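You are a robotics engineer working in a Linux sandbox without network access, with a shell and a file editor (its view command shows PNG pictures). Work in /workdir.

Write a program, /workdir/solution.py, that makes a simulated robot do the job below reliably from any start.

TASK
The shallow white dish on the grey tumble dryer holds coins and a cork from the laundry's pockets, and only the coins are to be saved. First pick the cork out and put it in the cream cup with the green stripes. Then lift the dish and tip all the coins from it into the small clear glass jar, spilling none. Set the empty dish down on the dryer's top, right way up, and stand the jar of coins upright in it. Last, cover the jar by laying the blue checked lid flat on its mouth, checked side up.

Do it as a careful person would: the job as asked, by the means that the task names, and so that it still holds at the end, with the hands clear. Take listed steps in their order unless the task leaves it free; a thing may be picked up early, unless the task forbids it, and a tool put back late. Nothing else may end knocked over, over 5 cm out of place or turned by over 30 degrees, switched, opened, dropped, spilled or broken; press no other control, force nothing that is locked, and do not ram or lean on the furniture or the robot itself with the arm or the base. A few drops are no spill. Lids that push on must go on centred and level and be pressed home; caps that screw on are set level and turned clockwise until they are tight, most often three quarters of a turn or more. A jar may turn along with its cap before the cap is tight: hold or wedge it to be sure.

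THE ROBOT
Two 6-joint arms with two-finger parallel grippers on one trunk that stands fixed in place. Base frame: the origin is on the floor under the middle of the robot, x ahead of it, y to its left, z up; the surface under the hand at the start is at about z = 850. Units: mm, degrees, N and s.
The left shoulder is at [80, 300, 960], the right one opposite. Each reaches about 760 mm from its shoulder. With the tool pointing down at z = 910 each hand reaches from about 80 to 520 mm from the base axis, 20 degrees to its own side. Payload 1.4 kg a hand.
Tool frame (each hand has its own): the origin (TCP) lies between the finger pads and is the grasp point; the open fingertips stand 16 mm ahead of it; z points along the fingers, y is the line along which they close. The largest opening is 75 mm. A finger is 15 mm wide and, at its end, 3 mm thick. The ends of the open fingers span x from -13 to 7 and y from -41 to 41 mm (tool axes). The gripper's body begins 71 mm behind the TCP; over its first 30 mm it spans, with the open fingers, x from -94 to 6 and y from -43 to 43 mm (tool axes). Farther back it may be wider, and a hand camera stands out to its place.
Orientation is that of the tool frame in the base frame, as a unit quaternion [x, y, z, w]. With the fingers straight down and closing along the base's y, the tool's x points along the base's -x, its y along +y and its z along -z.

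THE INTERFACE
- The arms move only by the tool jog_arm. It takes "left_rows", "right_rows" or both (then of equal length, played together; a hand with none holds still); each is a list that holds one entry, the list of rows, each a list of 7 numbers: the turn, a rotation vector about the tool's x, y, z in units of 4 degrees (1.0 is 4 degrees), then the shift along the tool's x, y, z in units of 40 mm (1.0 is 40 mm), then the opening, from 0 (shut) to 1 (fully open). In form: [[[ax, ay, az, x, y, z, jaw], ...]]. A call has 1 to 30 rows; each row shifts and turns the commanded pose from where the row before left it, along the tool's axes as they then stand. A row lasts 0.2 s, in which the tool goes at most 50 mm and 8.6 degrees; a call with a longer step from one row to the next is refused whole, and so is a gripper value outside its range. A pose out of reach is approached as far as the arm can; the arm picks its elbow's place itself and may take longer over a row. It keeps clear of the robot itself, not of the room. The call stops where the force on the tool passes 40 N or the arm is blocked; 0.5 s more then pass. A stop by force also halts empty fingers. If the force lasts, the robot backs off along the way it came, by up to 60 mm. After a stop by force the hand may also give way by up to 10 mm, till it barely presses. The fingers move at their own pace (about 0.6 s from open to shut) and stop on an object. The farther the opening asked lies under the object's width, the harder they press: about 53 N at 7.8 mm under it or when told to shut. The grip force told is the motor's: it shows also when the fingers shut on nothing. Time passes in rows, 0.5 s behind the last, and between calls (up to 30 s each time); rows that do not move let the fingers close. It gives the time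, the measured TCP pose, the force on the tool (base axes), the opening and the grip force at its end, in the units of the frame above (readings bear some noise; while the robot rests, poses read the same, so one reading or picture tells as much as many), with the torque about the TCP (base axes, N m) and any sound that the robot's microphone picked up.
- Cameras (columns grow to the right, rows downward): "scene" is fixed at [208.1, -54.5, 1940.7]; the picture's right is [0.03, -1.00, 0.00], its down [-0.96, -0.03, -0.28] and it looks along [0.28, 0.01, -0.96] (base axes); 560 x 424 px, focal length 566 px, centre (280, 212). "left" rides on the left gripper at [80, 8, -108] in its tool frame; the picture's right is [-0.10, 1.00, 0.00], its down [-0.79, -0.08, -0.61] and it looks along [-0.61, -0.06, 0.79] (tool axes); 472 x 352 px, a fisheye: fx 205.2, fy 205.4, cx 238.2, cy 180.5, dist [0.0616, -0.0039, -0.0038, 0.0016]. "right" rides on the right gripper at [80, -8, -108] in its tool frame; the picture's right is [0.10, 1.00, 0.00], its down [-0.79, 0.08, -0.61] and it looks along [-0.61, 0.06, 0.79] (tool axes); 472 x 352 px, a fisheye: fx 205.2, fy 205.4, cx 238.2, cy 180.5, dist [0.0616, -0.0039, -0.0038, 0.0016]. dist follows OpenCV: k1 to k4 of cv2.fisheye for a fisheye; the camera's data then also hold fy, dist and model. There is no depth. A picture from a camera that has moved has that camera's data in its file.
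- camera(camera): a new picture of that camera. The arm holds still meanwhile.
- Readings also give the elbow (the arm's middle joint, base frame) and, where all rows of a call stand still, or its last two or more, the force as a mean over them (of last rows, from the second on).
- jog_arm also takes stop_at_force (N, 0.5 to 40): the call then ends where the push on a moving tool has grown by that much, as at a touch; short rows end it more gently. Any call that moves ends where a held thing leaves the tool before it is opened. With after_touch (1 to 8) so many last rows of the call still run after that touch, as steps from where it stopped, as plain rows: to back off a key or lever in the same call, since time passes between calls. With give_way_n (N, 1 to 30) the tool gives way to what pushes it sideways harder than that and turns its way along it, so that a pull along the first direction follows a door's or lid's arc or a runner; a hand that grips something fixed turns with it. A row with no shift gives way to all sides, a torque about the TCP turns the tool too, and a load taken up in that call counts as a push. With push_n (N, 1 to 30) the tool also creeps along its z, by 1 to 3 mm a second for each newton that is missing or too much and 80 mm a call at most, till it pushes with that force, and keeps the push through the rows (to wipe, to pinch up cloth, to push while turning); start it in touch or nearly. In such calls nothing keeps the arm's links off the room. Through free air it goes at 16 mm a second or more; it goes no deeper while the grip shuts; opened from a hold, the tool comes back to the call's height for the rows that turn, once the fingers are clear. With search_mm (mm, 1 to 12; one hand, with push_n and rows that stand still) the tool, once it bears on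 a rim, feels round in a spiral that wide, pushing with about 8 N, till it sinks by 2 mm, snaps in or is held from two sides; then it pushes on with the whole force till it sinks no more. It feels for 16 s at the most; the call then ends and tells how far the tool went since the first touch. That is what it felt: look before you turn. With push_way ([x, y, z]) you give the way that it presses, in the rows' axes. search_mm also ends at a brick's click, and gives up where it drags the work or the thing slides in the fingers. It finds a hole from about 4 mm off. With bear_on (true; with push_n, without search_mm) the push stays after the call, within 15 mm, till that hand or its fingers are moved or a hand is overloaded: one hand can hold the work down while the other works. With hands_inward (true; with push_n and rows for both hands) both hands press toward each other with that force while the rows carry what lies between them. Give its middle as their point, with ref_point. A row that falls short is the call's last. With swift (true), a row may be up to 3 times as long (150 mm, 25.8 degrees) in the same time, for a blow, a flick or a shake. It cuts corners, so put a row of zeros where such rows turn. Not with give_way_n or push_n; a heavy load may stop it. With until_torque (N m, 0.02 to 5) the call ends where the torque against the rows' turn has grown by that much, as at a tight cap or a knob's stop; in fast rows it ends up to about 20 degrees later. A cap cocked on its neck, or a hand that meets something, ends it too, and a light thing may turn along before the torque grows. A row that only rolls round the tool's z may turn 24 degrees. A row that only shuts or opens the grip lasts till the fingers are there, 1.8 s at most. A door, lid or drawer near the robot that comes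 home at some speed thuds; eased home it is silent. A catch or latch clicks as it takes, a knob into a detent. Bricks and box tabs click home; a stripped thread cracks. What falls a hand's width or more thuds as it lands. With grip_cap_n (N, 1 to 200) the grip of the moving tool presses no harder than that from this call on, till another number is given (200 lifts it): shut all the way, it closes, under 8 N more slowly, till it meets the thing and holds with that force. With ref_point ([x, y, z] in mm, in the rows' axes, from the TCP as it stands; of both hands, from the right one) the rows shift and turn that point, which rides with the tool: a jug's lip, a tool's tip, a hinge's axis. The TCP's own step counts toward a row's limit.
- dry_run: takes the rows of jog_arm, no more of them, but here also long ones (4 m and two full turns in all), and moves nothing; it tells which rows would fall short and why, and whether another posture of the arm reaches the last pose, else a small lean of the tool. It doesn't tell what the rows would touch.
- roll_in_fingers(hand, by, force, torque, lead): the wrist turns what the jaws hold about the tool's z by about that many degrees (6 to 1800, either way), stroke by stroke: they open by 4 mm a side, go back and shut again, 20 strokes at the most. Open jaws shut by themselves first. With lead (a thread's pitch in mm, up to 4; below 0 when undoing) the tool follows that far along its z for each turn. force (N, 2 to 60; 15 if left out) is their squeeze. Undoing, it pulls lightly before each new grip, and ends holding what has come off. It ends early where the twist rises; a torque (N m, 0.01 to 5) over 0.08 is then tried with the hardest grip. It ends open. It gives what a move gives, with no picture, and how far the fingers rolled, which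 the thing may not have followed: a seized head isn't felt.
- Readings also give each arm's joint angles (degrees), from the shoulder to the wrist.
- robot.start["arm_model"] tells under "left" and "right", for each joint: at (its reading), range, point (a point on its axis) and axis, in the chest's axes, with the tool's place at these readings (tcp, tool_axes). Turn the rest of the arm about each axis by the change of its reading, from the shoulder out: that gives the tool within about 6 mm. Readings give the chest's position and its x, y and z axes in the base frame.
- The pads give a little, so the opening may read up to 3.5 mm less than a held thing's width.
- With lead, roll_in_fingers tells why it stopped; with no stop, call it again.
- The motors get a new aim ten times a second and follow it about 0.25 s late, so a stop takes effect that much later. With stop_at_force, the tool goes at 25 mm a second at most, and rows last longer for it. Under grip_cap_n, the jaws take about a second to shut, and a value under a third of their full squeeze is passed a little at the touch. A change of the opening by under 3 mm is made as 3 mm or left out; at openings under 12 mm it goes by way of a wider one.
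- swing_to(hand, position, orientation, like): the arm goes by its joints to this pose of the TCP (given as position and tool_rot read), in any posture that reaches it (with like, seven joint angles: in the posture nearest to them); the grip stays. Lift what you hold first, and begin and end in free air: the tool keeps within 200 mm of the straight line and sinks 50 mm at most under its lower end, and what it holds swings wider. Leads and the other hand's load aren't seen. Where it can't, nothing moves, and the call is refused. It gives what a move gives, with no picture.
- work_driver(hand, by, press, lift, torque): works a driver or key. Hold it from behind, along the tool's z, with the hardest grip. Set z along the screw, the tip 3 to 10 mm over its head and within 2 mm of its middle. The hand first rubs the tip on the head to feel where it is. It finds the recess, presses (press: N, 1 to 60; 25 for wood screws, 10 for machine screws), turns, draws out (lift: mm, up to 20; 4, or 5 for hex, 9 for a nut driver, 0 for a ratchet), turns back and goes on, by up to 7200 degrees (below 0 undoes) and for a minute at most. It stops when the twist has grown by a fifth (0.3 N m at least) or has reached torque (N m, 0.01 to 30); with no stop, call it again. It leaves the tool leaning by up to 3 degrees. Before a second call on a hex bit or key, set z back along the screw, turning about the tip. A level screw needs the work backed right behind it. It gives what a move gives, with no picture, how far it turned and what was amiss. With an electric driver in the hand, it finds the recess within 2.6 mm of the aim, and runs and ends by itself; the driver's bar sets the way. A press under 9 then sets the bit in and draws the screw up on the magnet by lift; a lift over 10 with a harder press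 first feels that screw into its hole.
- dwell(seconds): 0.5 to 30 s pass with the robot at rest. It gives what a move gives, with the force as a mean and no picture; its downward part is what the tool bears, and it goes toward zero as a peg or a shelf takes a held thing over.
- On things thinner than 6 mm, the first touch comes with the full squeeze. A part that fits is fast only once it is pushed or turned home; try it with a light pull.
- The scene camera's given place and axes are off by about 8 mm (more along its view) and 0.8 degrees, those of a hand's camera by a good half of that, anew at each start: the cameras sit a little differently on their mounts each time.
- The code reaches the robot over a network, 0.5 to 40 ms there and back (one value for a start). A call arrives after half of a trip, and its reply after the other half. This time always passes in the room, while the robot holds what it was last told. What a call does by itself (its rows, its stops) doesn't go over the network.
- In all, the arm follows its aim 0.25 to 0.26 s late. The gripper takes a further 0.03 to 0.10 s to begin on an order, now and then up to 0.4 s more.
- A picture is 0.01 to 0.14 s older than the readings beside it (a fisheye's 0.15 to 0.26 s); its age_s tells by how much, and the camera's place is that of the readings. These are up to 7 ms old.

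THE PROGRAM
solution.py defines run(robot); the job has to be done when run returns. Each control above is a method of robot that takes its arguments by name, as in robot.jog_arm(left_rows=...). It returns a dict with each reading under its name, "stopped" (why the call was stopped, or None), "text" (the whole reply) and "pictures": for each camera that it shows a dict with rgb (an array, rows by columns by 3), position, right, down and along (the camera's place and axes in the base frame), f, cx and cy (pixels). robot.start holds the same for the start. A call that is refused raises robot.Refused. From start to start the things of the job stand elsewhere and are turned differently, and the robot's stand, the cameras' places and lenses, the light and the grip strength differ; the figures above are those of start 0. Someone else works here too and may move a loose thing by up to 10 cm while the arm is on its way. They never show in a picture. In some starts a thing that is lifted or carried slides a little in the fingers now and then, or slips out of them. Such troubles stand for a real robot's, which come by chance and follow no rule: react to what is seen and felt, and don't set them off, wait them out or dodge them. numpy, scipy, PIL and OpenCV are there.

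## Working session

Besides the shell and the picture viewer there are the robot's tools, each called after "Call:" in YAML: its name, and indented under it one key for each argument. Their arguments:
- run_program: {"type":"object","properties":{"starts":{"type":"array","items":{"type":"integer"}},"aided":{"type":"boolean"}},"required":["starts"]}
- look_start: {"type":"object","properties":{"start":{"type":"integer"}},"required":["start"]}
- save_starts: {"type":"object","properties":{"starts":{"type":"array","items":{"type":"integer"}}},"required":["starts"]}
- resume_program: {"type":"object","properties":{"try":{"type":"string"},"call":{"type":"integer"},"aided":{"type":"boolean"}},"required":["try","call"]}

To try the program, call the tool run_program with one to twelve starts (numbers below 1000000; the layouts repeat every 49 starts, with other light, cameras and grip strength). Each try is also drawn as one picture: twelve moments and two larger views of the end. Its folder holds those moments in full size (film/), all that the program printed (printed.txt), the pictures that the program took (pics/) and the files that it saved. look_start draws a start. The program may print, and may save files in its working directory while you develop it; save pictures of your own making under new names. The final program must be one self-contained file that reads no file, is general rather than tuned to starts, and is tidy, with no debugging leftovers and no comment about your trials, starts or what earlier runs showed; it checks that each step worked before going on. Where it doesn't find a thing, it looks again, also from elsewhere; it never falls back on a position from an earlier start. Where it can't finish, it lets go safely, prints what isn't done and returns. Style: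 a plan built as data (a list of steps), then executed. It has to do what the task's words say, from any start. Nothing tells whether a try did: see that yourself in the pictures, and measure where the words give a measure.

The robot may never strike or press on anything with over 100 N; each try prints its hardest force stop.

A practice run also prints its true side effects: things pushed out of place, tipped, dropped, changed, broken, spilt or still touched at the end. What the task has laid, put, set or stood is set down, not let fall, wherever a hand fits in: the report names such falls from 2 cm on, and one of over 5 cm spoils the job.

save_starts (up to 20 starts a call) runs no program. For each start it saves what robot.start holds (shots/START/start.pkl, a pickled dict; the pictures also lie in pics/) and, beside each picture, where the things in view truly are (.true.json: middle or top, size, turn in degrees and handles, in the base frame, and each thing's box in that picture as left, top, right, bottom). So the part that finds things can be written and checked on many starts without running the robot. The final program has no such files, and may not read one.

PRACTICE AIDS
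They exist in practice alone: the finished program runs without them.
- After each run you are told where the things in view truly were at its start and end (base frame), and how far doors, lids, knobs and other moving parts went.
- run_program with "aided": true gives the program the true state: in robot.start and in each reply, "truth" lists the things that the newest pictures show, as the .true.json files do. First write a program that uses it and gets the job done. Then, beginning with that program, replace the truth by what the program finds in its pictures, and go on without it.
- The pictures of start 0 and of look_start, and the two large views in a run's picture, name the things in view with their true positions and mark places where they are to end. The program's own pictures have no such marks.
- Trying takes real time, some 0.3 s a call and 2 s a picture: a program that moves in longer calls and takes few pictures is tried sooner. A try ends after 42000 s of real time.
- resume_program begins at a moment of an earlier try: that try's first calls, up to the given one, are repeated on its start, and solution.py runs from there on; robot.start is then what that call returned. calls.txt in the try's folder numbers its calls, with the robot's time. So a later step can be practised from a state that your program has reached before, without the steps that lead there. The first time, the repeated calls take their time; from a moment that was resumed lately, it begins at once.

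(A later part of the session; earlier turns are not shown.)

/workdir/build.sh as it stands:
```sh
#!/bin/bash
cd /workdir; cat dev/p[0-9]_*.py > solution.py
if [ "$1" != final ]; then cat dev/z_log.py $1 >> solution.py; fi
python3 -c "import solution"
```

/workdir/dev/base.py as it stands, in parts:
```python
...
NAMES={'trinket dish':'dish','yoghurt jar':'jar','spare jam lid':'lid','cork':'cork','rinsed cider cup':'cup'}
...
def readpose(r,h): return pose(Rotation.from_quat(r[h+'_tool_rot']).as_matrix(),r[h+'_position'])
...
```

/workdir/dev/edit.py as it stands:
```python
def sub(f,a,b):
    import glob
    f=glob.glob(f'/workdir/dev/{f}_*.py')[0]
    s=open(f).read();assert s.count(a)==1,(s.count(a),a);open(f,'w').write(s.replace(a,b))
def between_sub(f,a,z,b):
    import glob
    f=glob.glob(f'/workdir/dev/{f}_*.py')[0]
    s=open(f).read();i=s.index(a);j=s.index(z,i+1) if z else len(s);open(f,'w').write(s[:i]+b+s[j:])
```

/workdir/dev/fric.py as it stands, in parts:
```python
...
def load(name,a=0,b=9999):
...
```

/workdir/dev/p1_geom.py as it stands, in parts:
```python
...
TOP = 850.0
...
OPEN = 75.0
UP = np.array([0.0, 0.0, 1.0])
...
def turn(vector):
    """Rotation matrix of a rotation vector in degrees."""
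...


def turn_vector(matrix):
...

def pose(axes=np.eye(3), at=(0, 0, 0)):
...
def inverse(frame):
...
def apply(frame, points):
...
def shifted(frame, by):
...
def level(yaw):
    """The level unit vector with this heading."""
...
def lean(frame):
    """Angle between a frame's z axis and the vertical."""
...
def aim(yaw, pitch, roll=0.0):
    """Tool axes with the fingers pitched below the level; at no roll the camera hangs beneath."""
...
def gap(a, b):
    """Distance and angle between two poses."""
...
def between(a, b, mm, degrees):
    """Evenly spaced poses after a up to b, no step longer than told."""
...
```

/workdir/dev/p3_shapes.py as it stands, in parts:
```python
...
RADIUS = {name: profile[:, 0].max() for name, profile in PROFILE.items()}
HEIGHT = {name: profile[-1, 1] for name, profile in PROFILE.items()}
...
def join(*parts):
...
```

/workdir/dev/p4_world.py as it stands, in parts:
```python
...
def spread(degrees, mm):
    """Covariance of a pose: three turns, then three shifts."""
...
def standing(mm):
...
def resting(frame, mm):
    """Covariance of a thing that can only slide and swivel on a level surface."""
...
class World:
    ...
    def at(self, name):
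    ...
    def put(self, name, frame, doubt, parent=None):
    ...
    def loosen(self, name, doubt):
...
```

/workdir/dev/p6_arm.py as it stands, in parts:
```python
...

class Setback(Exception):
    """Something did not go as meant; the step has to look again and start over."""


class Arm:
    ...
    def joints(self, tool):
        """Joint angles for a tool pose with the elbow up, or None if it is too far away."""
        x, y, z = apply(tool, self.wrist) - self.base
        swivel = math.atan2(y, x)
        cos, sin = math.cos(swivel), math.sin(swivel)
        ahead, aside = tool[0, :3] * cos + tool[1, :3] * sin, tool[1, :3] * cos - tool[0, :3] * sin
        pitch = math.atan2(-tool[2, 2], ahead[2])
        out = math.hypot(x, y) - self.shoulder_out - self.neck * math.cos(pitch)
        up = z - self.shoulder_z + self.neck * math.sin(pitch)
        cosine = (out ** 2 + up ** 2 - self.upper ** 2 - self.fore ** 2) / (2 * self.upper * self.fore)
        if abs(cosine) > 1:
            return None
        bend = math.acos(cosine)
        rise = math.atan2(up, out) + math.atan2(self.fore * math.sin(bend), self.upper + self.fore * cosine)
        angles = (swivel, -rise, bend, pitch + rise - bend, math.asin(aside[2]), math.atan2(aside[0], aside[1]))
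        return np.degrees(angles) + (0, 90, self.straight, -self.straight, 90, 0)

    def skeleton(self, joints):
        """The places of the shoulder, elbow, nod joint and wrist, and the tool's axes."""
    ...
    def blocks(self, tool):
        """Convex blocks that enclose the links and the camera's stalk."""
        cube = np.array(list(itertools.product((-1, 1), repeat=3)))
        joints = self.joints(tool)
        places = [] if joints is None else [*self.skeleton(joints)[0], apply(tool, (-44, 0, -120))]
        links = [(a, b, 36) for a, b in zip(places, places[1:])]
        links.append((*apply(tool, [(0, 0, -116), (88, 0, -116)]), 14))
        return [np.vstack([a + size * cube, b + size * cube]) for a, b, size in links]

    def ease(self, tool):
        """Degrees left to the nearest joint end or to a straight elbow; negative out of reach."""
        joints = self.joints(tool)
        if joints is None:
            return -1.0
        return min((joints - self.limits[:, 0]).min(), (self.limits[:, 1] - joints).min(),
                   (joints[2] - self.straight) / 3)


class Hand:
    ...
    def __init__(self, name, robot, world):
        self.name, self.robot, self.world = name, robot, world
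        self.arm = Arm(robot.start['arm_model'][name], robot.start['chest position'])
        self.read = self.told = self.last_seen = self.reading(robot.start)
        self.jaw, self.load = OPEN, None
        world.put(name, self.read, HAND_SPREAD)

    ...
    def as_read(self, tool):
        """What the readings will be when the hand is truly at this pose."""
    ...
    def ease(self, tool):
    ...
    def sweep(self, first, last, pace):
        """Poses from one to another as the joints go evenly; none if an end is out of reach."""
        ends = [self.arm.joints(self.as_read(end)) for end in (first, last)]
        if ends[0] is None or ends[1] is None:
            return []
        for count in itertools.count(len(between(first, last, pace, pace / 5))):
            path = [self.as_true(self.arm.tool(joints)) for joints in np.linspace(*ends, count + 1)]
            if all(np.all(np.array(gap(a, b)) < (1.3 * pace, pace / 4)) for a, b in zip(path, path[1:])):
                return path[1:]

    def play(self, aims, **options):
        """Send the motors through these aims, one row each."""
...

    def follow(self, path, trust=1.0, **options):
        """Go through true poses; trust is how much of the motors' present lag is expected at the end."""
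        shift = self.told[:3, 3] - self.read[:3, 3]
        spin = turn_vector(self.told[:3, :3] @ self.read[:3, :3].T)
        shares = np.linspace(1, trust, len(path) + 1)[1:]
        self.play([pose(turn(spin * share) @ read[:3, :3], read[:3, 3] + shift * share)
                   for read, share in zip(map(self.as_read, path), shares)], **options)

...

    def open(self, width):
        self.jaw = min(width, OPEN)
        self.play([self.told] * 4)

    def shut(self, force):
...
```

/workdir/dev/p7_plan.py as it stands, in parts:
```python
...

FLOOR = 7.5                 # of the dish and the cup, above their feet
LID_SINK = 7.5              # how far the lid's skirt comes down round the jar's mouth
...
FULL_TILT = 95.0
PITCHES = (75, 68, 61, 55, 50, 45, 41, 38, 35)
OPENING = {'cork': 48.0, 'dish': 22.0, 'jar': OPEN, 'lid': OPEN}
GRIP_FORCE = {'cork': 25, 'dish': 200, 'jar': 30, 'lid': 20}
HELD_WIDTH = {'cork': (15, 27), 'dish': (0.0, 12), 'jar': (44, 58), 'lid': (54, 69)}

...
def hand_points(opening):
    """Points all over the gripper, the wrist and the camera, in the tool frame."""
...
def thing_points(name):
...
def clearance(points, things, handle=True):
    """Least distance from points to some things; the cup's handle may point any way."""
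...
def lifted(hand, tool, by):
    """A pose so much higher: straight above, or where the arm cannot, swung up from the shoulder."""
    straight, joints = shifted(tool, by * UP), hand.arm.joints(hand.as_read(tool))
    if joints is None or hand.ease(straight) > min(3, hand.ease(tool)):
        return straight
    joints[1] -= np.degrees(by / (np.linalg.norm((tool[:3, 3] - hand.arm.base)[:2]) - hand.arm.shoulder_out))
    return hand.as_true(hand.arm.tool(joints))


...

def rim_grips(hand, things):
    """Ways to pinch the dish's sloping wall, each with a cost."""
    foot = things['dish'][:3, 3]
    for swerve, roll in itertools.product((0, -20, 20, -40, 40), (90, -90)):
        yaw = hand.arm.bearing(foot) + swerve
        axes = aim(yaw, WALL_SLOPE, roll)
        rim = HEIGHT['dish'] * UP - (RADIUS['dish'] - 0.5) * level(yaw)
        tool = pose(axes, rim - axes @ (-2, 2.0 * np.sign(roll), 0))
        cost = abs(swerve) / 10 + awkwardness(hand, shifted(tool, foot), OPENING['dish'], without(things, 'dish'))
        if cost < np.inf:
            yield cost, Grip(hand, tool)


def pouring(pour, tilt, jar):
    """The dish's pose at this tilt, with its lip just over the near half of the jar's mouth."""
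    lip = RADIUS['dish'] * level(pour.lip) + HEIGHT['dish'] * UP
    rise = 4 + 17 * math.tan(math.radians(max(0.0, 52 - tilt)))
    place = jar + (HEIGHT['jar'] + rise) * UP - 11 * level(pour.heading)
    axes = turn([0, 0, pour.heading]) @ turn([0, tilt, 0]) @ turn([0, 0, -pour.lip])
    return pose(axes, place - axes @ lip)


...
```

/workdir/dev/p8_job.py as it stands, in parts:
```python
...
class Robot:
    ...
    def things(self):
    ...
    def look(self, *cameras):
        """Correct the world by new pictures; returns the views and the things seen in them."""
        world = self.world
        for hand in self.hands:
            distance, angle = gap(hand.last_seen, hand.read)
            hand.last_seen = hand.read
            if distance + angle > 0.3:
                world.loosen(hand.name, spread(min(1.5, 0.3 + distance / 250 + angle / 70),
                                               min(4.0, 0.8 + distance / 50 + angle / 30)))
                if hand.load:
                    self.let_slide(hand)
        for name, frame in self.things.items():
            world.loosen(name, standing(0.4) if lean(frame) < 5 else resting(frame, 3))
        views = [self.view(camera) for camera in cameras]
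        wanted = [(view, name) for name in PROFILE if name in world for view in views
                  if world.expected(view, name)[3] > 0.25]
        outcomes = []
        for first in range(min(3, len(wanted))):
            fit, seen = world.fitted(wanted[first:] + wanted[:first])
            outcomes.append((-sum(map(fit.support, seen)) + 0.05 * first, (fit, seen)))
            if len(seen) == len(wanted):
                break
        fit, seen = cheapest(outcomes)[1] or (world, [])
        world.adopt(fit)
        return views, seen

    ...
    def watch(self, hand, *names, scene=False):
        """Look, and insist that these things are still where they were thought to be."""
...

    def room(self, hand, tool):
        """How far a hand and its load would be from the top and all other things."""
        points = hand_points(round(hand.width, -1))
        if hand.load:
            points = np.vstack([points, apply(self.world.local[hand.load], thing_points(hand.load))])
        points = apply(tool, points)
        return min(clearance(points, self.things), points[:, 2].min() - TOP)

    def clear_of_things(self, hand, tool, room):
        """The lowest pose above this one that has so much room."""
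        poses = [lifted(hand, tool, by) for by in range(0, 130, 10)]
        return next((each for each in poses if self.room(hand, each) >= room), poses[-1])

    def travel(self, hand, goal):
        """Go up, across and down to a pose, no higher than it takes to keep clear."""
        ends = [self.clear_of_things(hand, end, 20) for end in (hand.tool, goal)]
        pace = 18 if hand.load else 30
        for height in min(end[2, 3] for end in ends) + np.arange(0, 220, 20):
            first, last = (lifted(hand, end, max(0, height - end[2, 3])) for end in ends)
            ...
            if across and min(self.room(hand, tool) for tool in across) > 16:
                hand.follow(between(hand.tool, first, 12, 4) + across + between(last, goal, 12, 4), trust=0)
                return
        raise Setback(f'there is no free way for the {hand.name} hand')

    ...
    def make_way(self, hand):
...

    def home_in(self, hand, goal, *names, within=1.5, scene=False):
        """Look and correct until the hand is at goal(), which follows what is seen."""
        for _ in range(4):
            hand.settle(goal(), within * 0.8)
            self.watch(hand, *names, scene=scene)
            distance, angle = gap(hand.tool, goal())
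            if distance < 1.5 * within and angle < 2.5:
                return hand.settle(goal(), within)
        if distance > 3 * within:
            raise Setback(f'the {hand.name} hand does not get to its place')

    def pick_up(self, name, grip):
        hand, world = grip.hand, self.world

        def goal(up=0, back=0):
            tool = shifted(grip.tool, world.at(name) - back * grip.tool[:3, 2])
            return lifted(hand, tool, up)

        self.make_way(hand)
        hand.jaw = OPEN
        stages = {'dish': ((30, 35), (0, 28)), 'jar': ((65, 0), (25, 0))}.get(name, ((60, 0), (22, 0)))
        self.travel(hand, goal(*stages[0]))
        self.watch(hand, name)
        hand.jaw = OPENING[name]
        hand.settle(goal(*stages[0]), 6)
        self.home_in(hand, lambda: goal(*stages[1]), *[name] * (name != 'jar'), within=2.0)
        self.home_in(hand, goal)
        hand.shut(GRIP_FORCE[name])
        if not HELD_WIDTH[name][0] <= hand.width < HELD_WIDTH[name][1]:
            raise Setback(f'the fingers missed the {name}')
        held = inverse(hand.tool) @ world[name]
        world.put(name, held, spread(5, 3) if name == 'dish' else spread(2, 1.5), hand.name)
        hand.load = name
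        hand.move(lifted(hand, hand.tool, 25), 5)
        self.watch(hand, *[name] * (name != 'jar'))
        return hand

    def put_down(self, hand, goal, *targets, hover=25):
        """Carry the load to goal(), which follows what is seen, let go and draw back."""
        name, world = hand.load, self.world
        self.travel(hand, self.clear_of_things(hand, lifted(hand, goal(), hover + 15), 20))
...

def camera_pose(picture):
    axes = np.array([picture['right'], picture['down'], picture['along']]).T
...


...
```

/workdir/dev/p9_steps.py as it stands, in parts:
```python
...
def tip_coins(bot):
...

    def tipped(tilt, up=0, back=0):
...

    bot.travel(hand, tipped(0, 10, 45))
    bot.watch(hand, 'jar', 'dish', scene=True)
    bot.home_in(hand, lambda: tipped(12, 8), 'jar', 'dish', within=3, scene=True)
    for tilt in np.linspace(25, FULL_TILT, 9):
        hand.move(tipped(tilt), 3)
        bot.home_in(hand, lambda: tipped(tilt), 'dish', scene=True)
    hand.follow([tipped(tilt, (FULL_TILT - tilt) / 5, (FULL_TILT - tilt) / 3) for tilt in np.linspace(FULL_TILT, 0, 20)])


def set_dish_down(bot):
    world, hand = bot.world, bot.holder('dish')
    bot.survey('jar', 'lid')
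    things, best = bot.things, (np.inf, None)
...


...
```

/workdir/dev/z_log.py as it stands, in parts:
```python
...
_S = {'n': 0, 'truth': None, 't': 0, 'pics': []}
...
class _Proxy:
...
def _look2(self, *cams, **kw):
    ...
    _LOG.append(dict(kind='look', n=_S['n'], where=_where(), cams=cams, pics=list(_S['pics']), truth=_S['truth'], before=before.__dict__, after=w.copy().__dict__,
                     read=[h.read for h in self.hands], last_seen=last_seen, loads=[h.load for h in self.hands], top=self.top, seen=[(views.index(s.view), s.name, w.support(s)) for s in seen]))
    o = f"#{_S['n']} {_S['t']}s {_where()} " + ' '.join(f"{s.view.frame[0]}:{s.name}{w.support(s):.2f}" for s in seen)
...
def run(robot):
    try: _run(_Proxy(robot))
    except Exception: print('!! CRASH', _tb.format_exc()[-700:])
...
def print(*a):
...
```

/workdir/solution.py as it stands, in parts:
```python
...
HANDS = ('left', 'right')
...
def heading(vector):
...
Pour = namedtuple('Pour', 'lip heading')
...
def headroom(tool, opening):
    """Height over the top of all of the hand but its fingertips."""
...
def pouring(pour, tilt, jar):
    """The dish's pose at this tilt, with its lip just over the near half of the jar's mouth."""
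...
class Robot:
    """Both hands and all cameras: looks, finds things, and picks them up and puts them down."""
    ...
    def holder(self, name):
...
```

```bash
cd /workdir && python3 - <<'E'
exec(open('dev/edit.py').read())
sub('p6','''"""Joint angles for a tool pose with the elbow up, or None if it is too far away."""''','''"""Joint angles for a tool pose with the elbow up; stretched toward it if it is too far away."""''')
sub('p6','''        if abs(cosine) > 1:
            return None
        bend = math.acos(cosine)
        rise = math.atan2(up, out) + math.atan2(self.fore * math.sin(bend), self.upper + self.fore * cosine)
''','''        bend = math.acos(max(-1.0, min(1.0, cosine)))
        rise = math.atan2(up, out) + math.atan2(self.fore * math.sin(bend), self.upper + self.fore * math.cos(bend))
''')
sub('p6','''        joints = self.joints(tool)
        places = [] if joints is None else [*self.skeleton(joints)[0], apply(tool, (-44, 0, -120))]
''','''        places = [*self.skeleton(self.joints(tool))[0], apply(tool, (-44, 0, -120))]
''')
sub('p6','''or to a straight elbow; negative out of reach."""
        joints = self.joints(tool)
        if joints is None:
            return -1.0
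''','''or to a straight elbow."""
        joints = self.joints(tool)
''')
sub('p6','''class Setback(Exception):''','''# Degrees by which friction keeps each moving joint behind its aim.
FRICTION_LAG = np.array([0.15, 0.6, 0.36, 0.2, 0.25, 0.2])


class Setback(Exception):''')
sub('p6','''        self.jaw, self.load = OPEN, None
''','''        self.jaw, self.load, self.ways = OPEN, None, np.zeros(6)
''')
sub('p6','''as the joints go evenly; none if an end is out of reach."""''','''as the joints go evenly."""''')
sub('p6','''        if ends[0] is None or ends[1] is None:
            return []
''','')
between_sub('p6','    def follow(','    def open(','''    def leading(self, joints):
        """The aim that brings the joints here against friction, given the ways they last went."""
        return self.arm.tool(joints + FRICTION_LAG * self.ways)

    def follow(self, path, sag=1.0):
        """Go through true poses; sag is how much of the arm's present sag is expected at the end."""
        joints, aims = self.arm.joints(self.read), [self.told]
        shift = self.told[:3, 3] - self.leading(joints)[:3, 3]
        spin = turn_vector(self.told[:3, :3] @ self.leading(joints)[:3, :3].T)
        for tool, share in zip(path, np.linspace(1, sag, len(path) + 1)[1:]):
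            before, joints = joints, self.arm.joints(self.as_read(tool))
            self.ways = np.clip(self.ways + (joints - before) / 0.25, -1, 1)
            lead = self.leading(joints)
            aims += between(aims[-1], pose(turn(spin * share) @ lead[:3, :3], lead[:3, 3] + shift * share), 48, 8.4)
        self.play(aims[1:])

    def move(self, goal, pace=8.0, sag=1.0):
        self.follow(between(self.tool, goal, pace, pace / 3), sag)

    def error(self, goal):
        """How far the hand is from a pose, in mm; height, which the joints hold worst, counts less."""
        miss = goal[:3, 3] - self.tool[:3, 3]
        return max(np.linalg.norm(miss[:2]), abs(miss[2]) / 1.7, gap(self.tool, goal)[1])

    def settle(self, goal, within=1.5, rounds=3):
        """Move to a near pose and work off what the soft joints leave over."""
        for gain in (1.0, 0.8, 0.6, 0.6)[:rounds]:
            if self.error(goal) > within:
                spin = turn_vector(goal[:3, :3] @ self.tool[:3, :3].T)
                shift = goal[:3, 3] - self.tool[:3, 3]
                self.move(pose(turn(gain * spin) @ self.tool[:3, :3], self.tool[:3, 3] + gain * shift), 6)

''')
sub('p7',"    if joints is None or hand.ease(straight)","    if hand.ease(straight)")
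sub('p7',"FLOOR = 7.5 ","FLOOR = 8.0 ")
sub('p7',"'dish': 22.0,","'dish': 25.0,")
sub('p7',"'dish': (0.0, 12)","'dish': (4, 15)")
sub('p7',"""        rim = HEIGHT['dish'] * UP - (RADIUS['dish'] - 0.5) * level(yaw)
        tool = pose(axes, rim - axes @ (-2, 2.0 * np.sign(roll), 0))
""","""        tool = pose(axes, lip_point(yaw + 180) - axes @ (-2, 0, -2))
""")
sub('p7','''def rim_grips(''','''def lip_point(bearing):
    """The inner edge of the dish's rim, in the dish's frame."""
    return 52.7 * level(bearing) + 24 * UP


def rim_grips(''')
sub('p7',"""    lip = RADIUS['dish'] * level(pour.lip) + HEIGHT['dish'] * UP
    rise = 4 + 17 * math.tan(math.radians(max(0.0, 52 - tilt)))
""","""    rise = np.interp(tilt, (0, 43, 65, 90), (34, 14, 9, 8))
""")
sub('p7',"place - axes @ lip)","place - axes @ lip_point(pour.lip))")
sub('p8',"""            world.loosen(name, standing(0.4) if lean(frame) < 5 else resting(frame, 3))
""","""            touched = any(clearance(self.bulk(hand, hand.tool), {name: frame}, False) < 8 for hand in self.hands)
            world.loosen(name, standing(3 if touched else 0.4) if lean(frame) < 5 else resting(frame, 3))
""")
between_sub('p8','    def room(','    def clear_of_things','''    def bulk(self, hand, tool):
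        """Points all over a hand and its load at this pose."""
        points = hand_points(round(hand.width, -1))
        if hand.load:
            points = np.vstack([points, apply(self.world.local[hand.load], thing_points(hand.load))])
        return apply(tool, points)

    def room(self, hand, tool):
        """How far a hand and its load would be from the top and all other things."""
        points = self.bulk(hand, tool)
        return min(clearance(points, self.things), points[:, 2].min() - TOP)

''')
sub('p8',"between(last, goal, 12, 4), trust=0)","between(last, goal, 12, 4),\n                            sag=1 if hand.load in ('dish', 'jar') else 0)")
between_sub('p8','    def home_in(','def camera_pose','''    def home_in(self, hand, goal, *names, within=1.5, scene=False):
        """Look and correct until the hand is at goal(), which follows what is seen."""
        for _ in range(3):
            hand.settle(goal(), within)
            self.watch(hand, *names, scene=scene)
            if hand.error(goal()) < 2 * within:
                return hand.settle(goal(), within, 2)
        if hand.error(goal()) > 3 * within:
            raise Setback(f'the {hand.name} hand does not get to its place')

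    def pick_up(self, name, grip):
        hand, world = grip.hand, self.world

        def goal(up=0, back=0):
            tool = shifted(grip.tool, world.at(name) - back * grip.tool[:3, 2])
            return lifted(hand, tool, up)

        self.make_way(hand)
        hand.jaw = OPEN
        stages = {'dish': ((30, 35), (0, 28)), 'jar': ((65, 0), (25, 0))}.get(name, ((60, 0), (22, 0)))
        self.travel(hand, goal(*stages[0]))
        self.watch(hand, name)
        hand.open(max(38, OPENING[name]))
        self.home_in(hand, lambda: goal(*stages[1]), *[name] * (name != 'jar'), within=2.0)
        if name == 'dish':
            hand.move(goal(0, 11), 5)
            hand.open(OPENING[name])
        self.home_in(hand, goal)
        hand.shut(GRIP_FORCE[name])
        if not HELD_WIDTH[name][0] <= hand.width < HELD_WIDTH[name][1]:
            raise Setback(f'the fingers missed the {name}')
        held = inverse(hand.tool) @ world[name]
        world.put(name, held, spread(5, 3) if name == 'dish' else spread(2, 1.5), hand.name)
        hand.load = name
        hand.move(lifted(hand, hand.tool, 35), 5)
        self.watch(hand, *[name] * (name != 'jar'))
        return hand

    def put_down(self, hand, goal, *targets, hover=25, press=5):
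        """Carry the load to goal(), which follows what is seen, let go and draw back."""
        name, world = hand.load, self.world
        self.travel(hand, self.clear_of_things(hand, lifted(hand, goal(), hover + 15), 20))
        self.watch(hand, *targets, scene=True)
        self.home_in(hand, lambda: lifted(hand, goal(), hover))
        hand.move(lifted(hand, goal(), -press), 4)
        self.look(hand.name)
        for _ in range(2):
            if hand.tool[2, 3] > goal()[2, 3] + 2.5:
                hand.move(lifted(hand, hand.tool, -4), 4)
        frame, foot = world[name], (goal() @ world.local[name])[2, 3]
        hand.open(hand.width + (12 if name in ('dish', 'cork') else OPEN))
        hand.load = None
        world.put(name, pose(at=(*frame[:2, 3], foot)), standing(3))
        self.look(hand.name)
        if name == 'dish':
            hand.move(shifted(hand.tool, -30 * hand.tool[:3, 2]), 5, sag=0)
        hand.move(lifted(hand, hand.tool, 55), 8, sag=0)


''')
between_sub('p9',"    bot.travel(hand, tipped(0, 10, 45))","def set_dish_down",'''    bot.travel(hand, tipped(0, 10, 45))
    bot.watch(hand, 'jar', 'dish', scene=True)
    hand.follow([tipped(tilt, 12, 38 - tilt) for tilt in np.linspace(0, 38, 20)])
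    bot.watch(hand, 'jar', 'dish', scene=True)
    bot.home_in(hand, lambda: tipped(44), 'jar', scene=True)
    for tilt in np.linspace(51, FULL_TILT, 9):
        hand.move(tipped(tilt), 2)
        bot.watch(hand, scene=True)
    hand.follow([tipped(tilt, (FULL_TILT - tilt) / 5, (FULL_TILT - tilt) / 3) for tilt in np.linspace(FULL_TILT, 0, 20)])


''')
E
./build.sh
```

```text
(no output)
```

Call:
run_program:
  starts: [4]
  aided: true

```text
start 4: the program ran to its end; ended at 195 s after 153 calls; force stops 0; side effects: jam lid is still touched; picture: runs/007_start4/film.png
truly, at the start (base frame, mm): cork middle [529.0, -152.0, 878.0], turned -90.0 degrees; rinsed cider cup middle [655.0, -72.0, 879.0], turned 17.0 degrees; trinket dish middle [517.0, -170.0, 862.0], turned -90.0 degrees; yoghurt jar middle [478.0, -25.0, 884.0], turned 180.0 degrees; coin middle [511.0, -184.0, 863.0], turned -170.0 degrees; coin middle [533.0, -186.0, 861.0], turned -51.0 degrees; tumble dryer top top [635.0, 0.0, 850.0], turned -90.0 degrees; spare jam lid middle [502.0, 118.0, 855.0], turned 35.0 degrees; tumble dryer start button middle [344.0, -255.0, 760.0], slid to -0.0 (shut 0.0, open 2.0); washing machine start button middle [354.0, 395.0, 760.0], slid to -0.0 (shut 0.0, open 2.0); tumble dryer water tank middle [418.0, 188.0, 768.0], slid to 0.0 (shut 0.0, open 200.0); tumble dryer power button middle [344.0, -150.0, 760.0], slid to -0.0 (shut 0.0, open 2.0); washing machine power button middle [354.0, 500.0, 760.0], slid to -0.0 (shut 0.0, open 2.0); tumble dryer program dial middle [336.0, 5.0, 776.0], turned to 0.0 degrees (shut 0.0, open 315.0); washing machine program dial middle [346.0, 655.0, 776.0], turned to 0.0 degrees (shut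 0.0, open 315.0); guest towel middle [620.0, 650.0, 861.0], its own corners [[404.0, 776.0, 853.0], [405.0, 768.0, 859.0], [402.0, 763.0, 864.0], [420.0, 770.0, 870.0]], 26% lying open
truly, at the end (base frame, mm): cork middle [648.0, -73.0, 874.0], turned -127.0 degrees; rinsed cider cup middle [655.0, -72.0, 879.0], turned 17.0 degrees; trinket dish middle [488.0, -182.0, 862.0], turned -88.0 degrees; yoghurt jar middle [498.0, -180.0, 894.0], turned 162.0 degrees; coin middle [487.0, -157.0, 859.0], turned -174.0 degrees; coin middle [508.0, -168.0, 859.0], turned -30.0 degrees; coin middle [499.0, -183.0, 865.0], turned -29.0 degrees; tumble dryer top top [635.0, 0.0, 850.0], turned -90.0 degrees; spare jam lid middle [510.0, -178.0, 933.0], turned 8.0 degrees; washing machine power button middle [354.0, 500.0, 760.0], slid to -0.0 (shut 0.0, open 2.0); washing machine start button middle [354.0, 395.0, 760.0], slid to -0.0 (shut 0.0, open 2.0); washing machine program dial middle [346.0, 655.0, 776.0], turned to 0.0 degrees (shut 0.0, open 315.0); tumble dryer program dial middle [336.0, 5.0, 776.0], turned to 0.0 degrees (shut 0.0, open 315.0); guest towel middle [620.0, 650.0, 861.0], its own corners [[404.0, 776.0, 853.0], [405.0, 768.0, 859.0], [402.0, 763.0, 864.0], [420.0, 770.0, 870.0]], 26% lying open; tumble dryer water tank middle [418.0, 188.0, 768.0], slid to 0.0 (shut 0.0, open 200.0)
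truly, parts that move: tumble dryer start button slides from 0 (shut) to 2 (open) mm: -0 at the start, -0 to -0 on the way, -0 at the end; washing machine start button slides from 0 (shut) to 2 (open) mm: -0 at the start, -0 to -0 on the way, -0 at the end; tumble dryer water tank slides from 0 (shut) to 200 (open) mm: 0 at the start, 0 to 0 on the way, 0 at the end; tumble dryer power button slides from 0 (shut) to 2 (open) mm: -0 at the start, -0 to -0 on the way, -0 at the end; washing machine power button slides from 0 (shut) to 2 (open) mm: -0 at the start, -0 to -0 on the way, -0 at the end; tumble dryer program dial turns from 0 (shut) to 315 (open) degrees: 0 at the start, 0 to 0 on the way, 0 at the end; washing machine program dial turns from 0 (shut) to 315 (open) degrees: 0 at the start, 0 to 0 on the way, 0 at the end; washing machine soap drawer slides from 0 (shut) to 200 (open) mm: 0 at the start, 0 to 0 on the way, 0 at the end
  !! #86 tip_coins>move None ['heard: thud']
  !! setback #153 stack>put_down>move: ('the right arm fell short',)
!! CRASH name], yaw, world.at(onto) + height * UP), onto)
    ~~~~~~~~~~~~^^^^^^^^^^^^^^^^^^^^^^^^^^^^^^^^^^^^^^^^^^^^^^^^^^^^^^^^^^^^^^^^^^^^^^^^^^^^^^^^^^^
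  File "solution.py", line 1147, in put_down
    hand.move(lifted(hand, hand.tool, -4), 4)
    ~~~~~~~~~^^^^^^^^^^^^^^^^^^^^^^^^^^^^^^^^
  File "solution.py", line 707, in move
    self.follow(between(self.tool, goal, pace, pace / 3), sag)
    ~~~~~~~~~~~^^^^^^^^^^^^^^^^^^^^^^^^^^^^^^^^^^^^^^^^^^^^^^^
  File "solution.py", line 704, in follow
    self.play(aims[1:])
    ~~~~~~~~~^^^^^^^^^^
  File "solution.py", line 688, in play
    raise Setback(reply['stopped'] or f'the {self.name} arm fell short')
<run_path>.Setback: the right arm fell short
```

```bash
cd /workdir && cut -c1-230 runs/007_start4/trace.txt | sed 's/tip_coins/tc/;s/put_down/pd/;s/pick_up/pu/;s/home_in/hi/' | tail -n +10 | head -46; cat > dev/tr.py <<'E'
exec(open('/workdir/dev/base.py').read())
run_=glob.glob(f'/workdir/runs/{sys.argv[1]}*')[0]
start,L=pickle.load(open(run_+'/log.pkl','rb'))
a,b=int(sys.argv[2]),int(sys.argv[3])
for e in L:
    if e['kind']=='look' and a<=e['n']<=b:
        print(e['n'],' '.join(f"{NAMES.get(t['name'],t['name'])}{np.int32(t['centre'])}t{t['tilt']}" for t in e['truth'] if NAMES.get(t['name'],t['name']) in sys.argv[4:]))
E
python3 dev/tr.py 007 55 100 dish jar coin
```

```text
#36 46.7s move_cork>pd r:cup0.70 | dp [-0.9  5.  -4.1] dr [0.4 0.4 3.3] w 21.4 cork[ 1  4 -2]t12/6 dish[0 4 0] jar[1 4 0] lid[ 1  5 -1]
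#38 48.6s move_cork>pd r:cup0.66 | dp [-1.1  4.8 -4. ] dr [0.5 0.3 3.3] w 33.3 cork[ 2  4 11] dish[0 4 0] jar[1 4 0] lid[ 1  5 -1]
#40 51.0s move_cork r:cup0.98 | dp [-1.   5.3 -4.9] dr [0.5 0.8 3.3] w 33.3 dish[0 4 0] jar[1 4 0] lid[ 1  5 -1]
#41 51.0s tc>survey s:dish1.00 s:lid1.00 s:jar0.97 dish[0 3 0] jar[2 3 0] lid[ 1  4 -1]
#43 56.2s tc>pu r:dish1.00 r:cup0.88 | dp [-0.4  4.2  1. ] dr [ 0.7 -0.5  3.6] w 74.9 dish[-1  5  0] jar[0 5 0] lid[-1  5 -1]
#46 61.6s tc>pu>hi r:dish0.89 r:cup0.82 | dp [-0.1  3.   1.8] dr [ 0.7 -0.4  3.7] w 37.8 dish[-1  5  0] jar[0 5 0] lid[-1  6 -1]
#51 66.8s tc>pu>hi r:dish0.85 r:cup0.81 | dp [-1.6  2.1  2.8] dr [ 1.  -0.5  3.8] w 25.9 dish[-1  5  0] jar[0 5 0] lid[-1  6 -1]
#55 72.0s tc>pu r:dish0.98 r:cup0.85 | dp [-1.6  1.8  1.9] dr [ 1.1 -0.6  3.8] w 10.6 dish[-1  5  1]t6/5 jar[0 5 0] lid[-1  6 -1]
#58 75.3s tc r:dish0.77 s:dish1.00 s:cup1.00 s:lid1.00 r:jar0.78 s:jar0.97 | dp [-2.   3.5  1.9] dr [ 0.7 -0.8  4.2] w 10.6 dish[0 4 1]t1/1 jar[1 4 0] lid[ 0  5 -1]
#61 80.8s tc r:dish0.62 s:dish1.00 s:cup1.00 r:lid1.00 s:lid1.00 r:jar0.90 s:jar0.93 | dp [-0.   4.1  0.8] dr [ 0.9 -0.4  2.9] w 10.6 dish[0 4 2]t40/39 jar[1 4 0] lid[0 5 0]
#64 82.9s tc>hi r:dish0.59 s:dish1.00 s:cup1.00 r:lid1.00 s:lid1.00 r:jar0.89 s:jar0.93 | dp [0.1 4.1 0.4] dr [ 0.8 -0.5  2.9] w 10.6 dish[0 4 2]t44/43 jar[1 4 0] lid[0 4 0]
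#67 86.8s tc r:dish0.51 s:dish0.77 s:cup1.00 r:lid1.00 s:lid1.00 r:jar0.90 s:jar0.96 | dp [ 0.3  3.8 -0.5] dr [ 0.6 -0.6  2.8] w 10.6 dish[-1  4  2]t50/51 jar[1 4 0] lid[0 4 0]
#70 90.3s tc r:dish0.53 s:dish0.76 s:cup1.00 r:lid1.00 s:lid1.00 r:jar0.88 s:jar0.91 | dp [ 0.3  4.1 -0.7] dr [ 0.6 -0.7  2.8] w 10.6 dish[-1  4  2]t56/57 jar[1 4 0] lid[0 4 0]
#73 93.5s tc r:dish0.53 s:dish0.75 s:cup1.00 r:lid1.00 s:lid1.00 r:jar0.86 s:jar0.93 | dp [ 0.3  4.2 -1.2] dr [ 0.7 -0.8  2.8] w 10.6 dish[-2  5  2]t62/63 jar[1 4 0] lid[0 4 0]
#76 96.6s tc r:dish0.55 s:dish0.78 s:cup1.00 r:lid1.00 s:lid1.00 r:jar0.86 s:jar0.91 | dp [ 0.5  4.4 -1.6] dr [ 0.6 -0.9  2.8] w 10.6 dish[-1  5  3]t68/68 jar[1 4 0] lid[0 4 0]
#79 99.7s tc r:dish0.55 s:dish0.78 r:cup0.73 s:cup1.00 r:lid1.00 s:lid1.00 r:jar0.86 s:jar0.88 | dp [ 1.3  4.1 -2.5] dr [ 0.6 -0.2  3.2] w 10.6 dish[-2  5  3]t73/72 jar[ 0  4 -1] lid[0 4 0]
#82 103.2s tc r:dish0.48 s:dish0.90 r:cup0.77 s:cup1.00 r:lid1.00 s:lid1.00 r:jar0.86 s:jar0.89 | dp [ 1.5  4.3 -2.6] dr [ 0.6 -0.1  3.1] w 10.6 dish[-1  6  2]t79/78 jar[ 0  4 -1] lid[0 4 0]
#85 106.4s tc s:dish0.75 r:cup0.68 s:cup1.00 r:lid1.00 s:lid1.00 r:jar0.85 s:jar0.93 | dp [ 1.6  3.9 -2.4] dr [ 0.5 -0.2  3.1] w 10.6 dish[0 5 1]t83/83 jar[ 0  3 -1] lid[0 4 0]
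  !! #86 tc>move None ['heard: thud']
#88 110.4s tc s:dish0.57 r:cup0.65 s:cup1.00 r:lid1.00 s:lid1.00 r:jar0.71 s:jar0.78 | dp [ 1.6  3.3 -2.6] dr [ 0.3 -0.2  3.1] w 10.6 dish[1 5 1]t90/89 jar[ 0  4 -1] lid[0 4 0]
#91 113.9s tc s:dish0.62 r:cup0.64 s:cup1.00 r:lid1.00 s:lid1.00 r:jar0.68 s:jar0.82 | dp [ 1.5  3.2 -2.8] dr [ 0.4 -0.3  3.1] w 10.6 dish[0 5 1]t94/94 jar[ 0  4 -1] lid[0 4 0]
#93 119.8s set_dish_down>survey s:dish1.00 s:cup1.00 s:lid1.00 s:jar0.86 dish[-1  4 -5]t2/1 jar[ 0  4 -1] lid[0 3 0]
#96 123.9s set_dish_down>pd r:dish0.98 s:dish1.00 r:cup0.79 s:cup1.00 s:lid1.00 s:jar0.89 | dp [1.1 1.9 0.3] dr [ 0.6 -0.4  4.1] w 10.6 dish[0 5 0]t2/1 jar[ 1  4 -1] lid[0 4 0]
#98 125.9s set_dish_down>pd>hi r:dish1.00 r:cup0.75 | dp [0.8 2.1 1.3] dr [ 0.8 -0.4  4. ] w 10.6 dish[1 5 0]t0/0 jar[ 1  4 -1] lid[0 4 0]
#100 128.5s set_dish_down>pd r:dish1.00 r:cup0.77 | dp [1.1 2.3 2.1] dr [ 0.7 -0.7  3.8] w 10.6 dish[2 4 0]t1/1 jar[ 1  4 -1] lid[0 4 0]
#102 130.4s set_dish_down>pd r:dish0.92 r:cup0.77 | dp [-0.3  2.2  3.2] dr [ 1.1 -0.5  4. ] w 22.7 dish[ 3  5 -1] jar[ 0  4 -1] lid[0 4 0]
#105 134.7s set_dish_down r:dish1.00 r:cup0.83 | dp [2.3 3.  1.9] dr [ 0.8 -0.5  3.7] w 22.7 dish[ 1  4 -1] jar[ 1  4 -1] lid[0 4 0]
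#106 134.7s stack>survey s:dish1.00 s:cup1.00 s:lid1.00 s:jar0.88 dish[ 0  4 -1] jar[ 1  5 -1] lid[0 4 0]
#108 140.5s stack>pu r:dish1.00 r:cup0.78 r:lid1.00 r:jar0.89 | dp [ 0.3  3.9 -3. ] dr [0.8 0.7 3.7] w 74.9 dish[ 1  4 -1] jar[ 1  5 -1] lid[1 4 0]
#111 144.0s stack>pu>hi r:dish1.00 r:cup0.84 r:lid1.00 r:jar0.81 | dp [-1.2  4.8 -3.5] dr [0.7 0.7 3.6] w 74.9 dish[ 1  4 -1] jar[ 1  5 -1] lid[1 4 0]
#113 145.9s stack>pu>hi r:dish0.93 r:cup0.68 r:lid0.97 r:jar0.70 | dp [-1.6  4.6 -2.6] dr [0.7 0.6 3.6] w 74.9 dish[ 1  4 -1] jar[ 1  5 -1] lid[1 4 0]
#116 151.4s stack>pu r:dish1.00 r:cup0.87 r:lid0.99 r:jar0.59 | dp [-1.1  4.9 -3. ] dr [0.7 0.8 3.6] w 52.5 dish[ 1  4 -1] jar[ 1  5 -2]t1/0 lid[1 4 0]
#119 154.6s stack>pd r:dish1.00 r:cup0.80 s:cup1.00 r:lid0.94 s:lid1.00 r:jar0.49 | dp [-0.6  6.2 -0.9] dr [0.7 0.8 3.5] w 52.5 dish[ 1  5 -1] jar[ 1  5 -1]t0/0 lid[1 4 0]
#121 156.6s stack>pd>hi r:dish1.00 r:cup0.81 r:lid0.89 r:jar0.64 | dp [-0.9  6.1 -0.5] dr [0.6 0.6 3.5] w 52.5 dish[ 1  5 -1] jar[1 5 0]t1/1 lid[1 4 0]
#125 160.8s stack>pd r:dish1.00 r:lid0.93 r:jar0.47 | dp [-0.6  5.5 -0.5] dr [0.7 0.5 3.6] w 52.5 dish[ 1  5 -1] jar[0 4 1]t1/1 lid[1 5 0]
#129 164.2s stack>pd r:dish1.00 r:cup0.95 r:lid0.96 | dp [-0.8  5.3 -0.4] dr [0.4 0.5 3.7] w 74.9 dish[ 1  5 -1] jar[ 2  7 -2] lid[1 5 0]
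#131 166.7s stack r:dish1.00 r:cup0.79 r:lid0.93 r:jar0.58 | dp [-0.8  5.7 -0.8] dr [0.7 0.6 3.7] w 74.9 dish[ 1  5 -1] jar[ 3  6 -2] lid[0 5 0]
#132 166.7s stack>survey s:cup1.00 s:lid1.00 dish[ 1  5 -1] jar[ 3  6 -2] lid[1 5 0]
#134 170.9s stack>pu r:lid1.00 | dp [-3.1  2.5 -3.5] dr [1.1 0.9 3.4] w 74.9 dish[ 0  5 -1] jar[ 2  6 -2] lid[1 5 0]
#137 174.6s stack>pu>hi r:lid1.00 | dp [-2.6  0.9 -3.4] dr [1.2 0.8 3.6] w 74.9 dish[ 0  5 -1] jar[ 2  6 -2] lid[1 5 0]
#140 177.0s stack>pu>hi r:lid0.98 | dp [-2.6  0.8 -3.8] dr [1.  0.9 3.6] w 74.9 dish[ 0  5 -1] jar[ 2  6 -2] lid[1 5 0]
#143 182.7s stack>pu r:lid0.98 | dp [-2.6  0.9 -3.8] dr [1.  0.9 3.6] w 64.0 dish[ 0  5 -1] jar[ 2  6 -2] lid[1 6 0]t0/0
#146 187.6s stack>pd r:dish1.00 s:dish0.95 s:cup1.00 r:lid0.95 r:jar0.59 | dp [-2.1  7.6 -1.2] dr [1.  0.6 3.6] w 64.0 dish[ 0  5 -1] jar[ 2  6 -2] lid[ 3  7 -2]t1/0
#149 190.5s stack>pd>hi r:dish0.98 r:lid1.00 r:jar0.72 | dp [-2.3  7.6 -1.2] dr [1.  0.7 3.5] w 64.0 dish[ 0  5 -1] jar[ 2  6 -2] lid[ 4  7 -1]t0/1
#151 193.1s stack>pd r:dish1.00 r:lid1.00 r:jar0.70 | dp [-2.1  7.2 -0.4] dr [0.9 0.5 3.6] w 64.0 dish[ 0  5 -1] jar[ 0  6 -2] lid[ 4  6 -2]t0/0
  !! setback #153 stack>pd>move: ('the right arm fell short',)
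55 dish[ 512 -170  884]t5 jar[478 -25 884]t0 coin[ 506 -184  885]t1 coin[ 528 -186  879]t5
58 dish[ 518 -126  948]t1 jar[478 -25 884]t0 coin[ 521 -141  948]t6 coin[ 541 -130  945]t1
61 dish[495 -82 968]t39 jar[478 -25 884]t0 coin[482 -70 951]t39 coin[506 -65 954]t39 coin[493 -65 953]t39
64 dish[498 -81 957]t43 jar[478 -25 884]t0 coin[485 -69 939]t43 coin[509 -64 941]t43 coin[496 -64 941]t43
67 dish[496 -76 959]t51 jar[478 -25 884]t0 coin[484 -67 939]t51 coin[507 -62 942]t51 coin[495 -61 941]t51
70 dish[498 -72 965]t57 jar[478 -25 884]t0 coin[486 -65 943]t57 coin[510 -59 947]t57 coin[497 -59 945]t57
73 dish[495 -72 963]t63 jar[478 -25 884]t0 coin[484 -67 941]t63 coin[507 -61 944]t63 coin[495 -61 942]t63
76 dish[494 -65 967]t68 jar[478 -24 884]t0 coin[484 -62 944]t68 coin[507 -56 948]t68 coin[495 -56 945]t67
79 dish[493 -60 969]t72 jar[478 -24 884]t0 coin[484 -59 946]t72 coin[507 -52 950]t72 coin[494 -53 947]t72
82 dish[492 -59 972]t78 jar[478 -24 884]t0 coin[484 -60 949]t78 coin[507 -53 952]t78 coin[495 -54 949]t78
85 dish[490 -52 974]t83 jar[478 -24 884]t0 coin[482 -55 950]t83 coin[505 -48 954]t83 coin[493 -49 951]t83
88 dish[489 -47 979]t89 jar[478 -24 884]t0 coin[482 -51 955]t94 coin[505 -44 959]t91 coin[480 -25 855]t0
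91 dish[482 -44 976]t94 jar[478 -24 884]t0 coin[475 -50 953]t98 coin[498 -43 956]t95 coin[480 -25 855]t0
93 dish[ 507 -116  960]t1 jar[478 -24 884]t0 coin[491 -96 956]t1 coin[515 -92 957]t1 coin[480 -25 855]t0
96 dish[ 485 -186  903]t1 jar[478 -24 884]t0 coin[ 484 -161  901]t1 coin[ 506 -172  901]t1 coin[480 -25 855]t0
98 dish[ 485 -183  886]t0 jar[478 -24 884]t0 coin[ 484 -158  883]t0 coin[ 505 -169  883]t0 coin[480 -25 855]t0
100 dish[ 487 -183  863]t1 jar[478 -24 884]t0 coin[ 486 -158  860]t1 coin[ 508 -169  860]t1 coin[480 -25 855]t0
```

View /workdir/runs/007_start4/film.png

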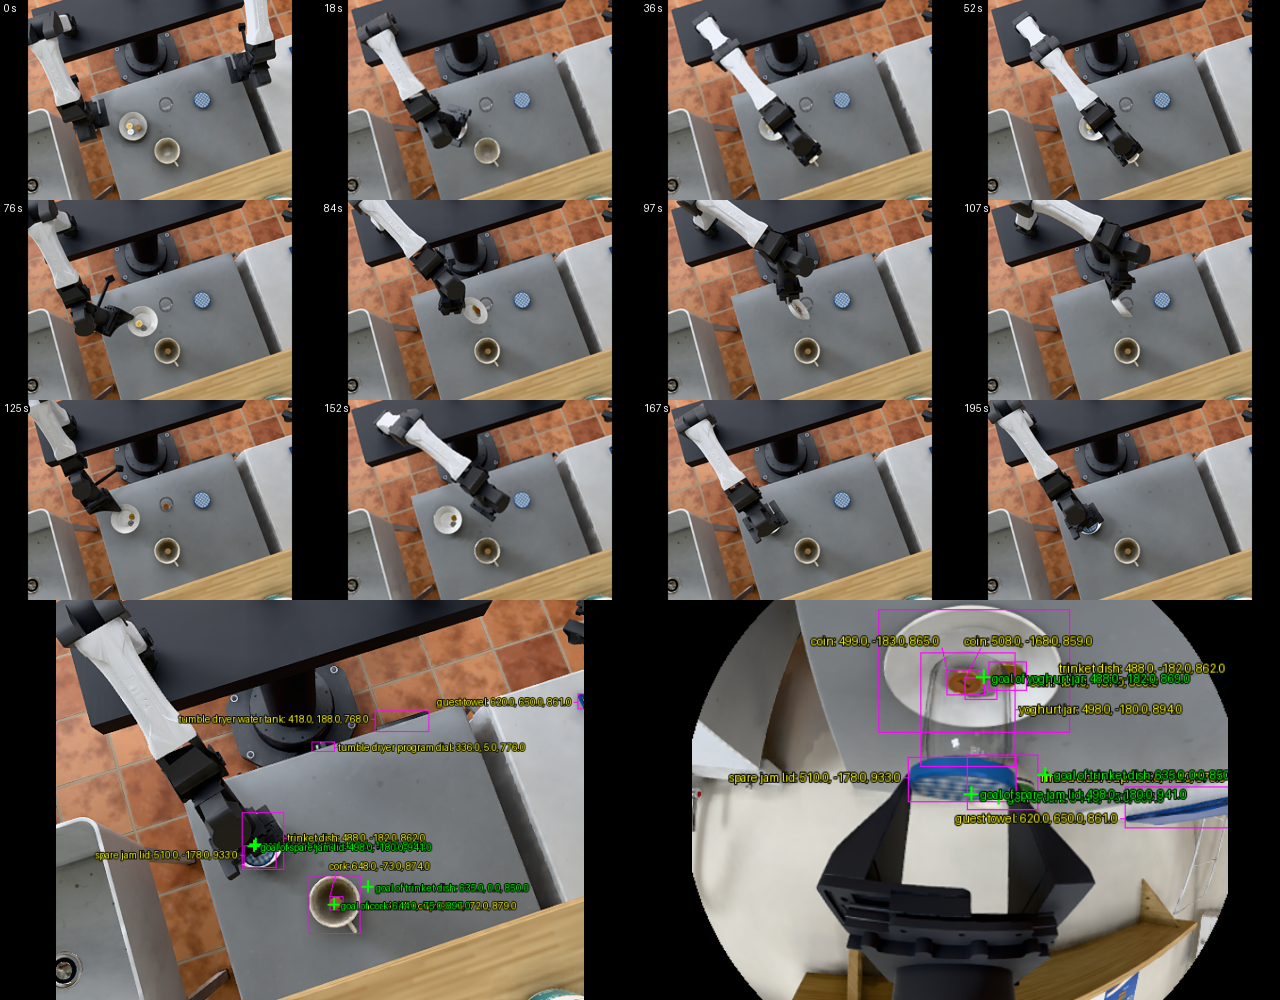

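```bash
cd /workdir && cat > dev/resume.py <<'E'
# usage: resume.py RUN N body.py  -> builds solution.py that restores the state at look N and runs body(bot)
exec(open('/workdir/dev/base.py').read())
import base64,zlib,os
run_=glob.glob(f'/workdir/runs/{sys.argv[1]}*')[0]
start,L=pickle.load(open(run_+'/log.pkl','rb'));N=int(sys.argv[2])
told={h:readpose(start,h) for h in HANDS};jaw=dict.fromkeys(HANDS,75.)
for e in L:
    if e['n']>N: break
    if e['kind']=='jog' and e['rows']:
        h=e['hand'];r=e['reply']
        for row in e['rows'][0]: told[h]=told[h]@pose(turn(np.array(row[:3])*4),np.array(row[3:6])*40);jaw[h]=row[6]*75
        if r['stopped'] or gap(readpose(r,h),told[h])[0]>30: told[h]=readpose(r,h)
    elif e['kind']=='look': k=e
assert k['n']==N
st={a:b for a,b in start.items() if a not in('truth','text')}
st['pictures']={'scene':{a:b for a,b in start['pictures']['scene'].items() if a!='rgb'}}
S=dict(start=st,world=k['after'],read=k['read'],loads=k['loads'],top=k['top'],told=told,jaw=jaw,ways=k.get('ways'),extra=k.get('extra',{}))
open('/tmp/extra.py','w').write(f'''
import base64 as _b, zlib as _z
_ST=_pk.loads(_z.decompress(_b.b64decode({base64.b64encode(zlib.compress(pickle.dumps(S)))!r})))
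{open(sys.argv[3]).read()}
def _run(robot):
    robot.start=_ST['start'];_S['n']={N}
    bot=Robot(robot);bot.world.__dict__.update(_ST['world']);bot.top=_ST['top'];bot.__dict__.update(_ST['extra'])
    for i,h in enumerate(bot.hands):
        h.read=h.last_seen=_ST['read'][i];h.load=_ST['loads'][i];h.told=_ST['told'][h.name];h.jaw=_ST['jaw'][h.name]
        if _ST['ways']: h.ways=_ST['ways'][i]
    body(bot)
''')
os.system('/workdir/build.sh /tmp/extra.py')
E
python3 - <<'E'
s=open('/workdir/dev/z_log.py').read()
s=s.replace("top=self.top, seen","top=self.top, ways=[h.ways for h in self.hands], seen")
s=s.replace("""    try: _run(_Proxy(robot))""","""    robot = _Proxy(robot)
    try: _run(robot)""")
open('/workdir/dev/z_log.py','w').write(s)
E
cat > /tmp/b.py <<'E'
def body(bot):
    world=bot.world;hand=bot.holder('dish')
    n=world['dish'][:3,2];pour=Pour(heading(-world['dish'][2,:3]),heading(n))
    def tipped(tilt, up=0, back=0):
        dish = pouring(pour, tilt, world.at('jar') + up * UP - back * level(pour.heading))
        return dish @ inverse(world.local['dish'])
    print('ease',[(t,round(hand.ease(tipped(t))),round(headroom(tipped(t),10))) for t in range(95,150,10)])
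    for tilt in range(98,135,4):
        if hand.ease(tipped(tilt))<1: break
        hand.move(tipped(tilt), 2)
        bot.watch(hand, scene=True)
E
python3 dev/resume.py 007 91 /tmp/b.py; sed -n 88,94p runs/007_start4/calls.txt;  python3 dev/pics.py 007 hand 3 4 190,0,330,200 61 82 88 91; cp /tmp/m.png /tmp/m1.png; python3 dev/pics.py 007 scene 4 4 dish,105,90 61 70 82 91; python3 -c "
import cv2,numpy as np
cv2.imwrite('/tmp/m.png',np.vstack([cv2.imread('/tmp/m1.png'),cv2.imread('/tmp/m.png')]))"
```

```text
88 111.1 s camera
89 113.9 s jog_arm
90 114.2 s camera
91 114.6 s camera
92 119.8 s jog_arm
93 120.1 s camera
94 123.9 s jog_arm
```

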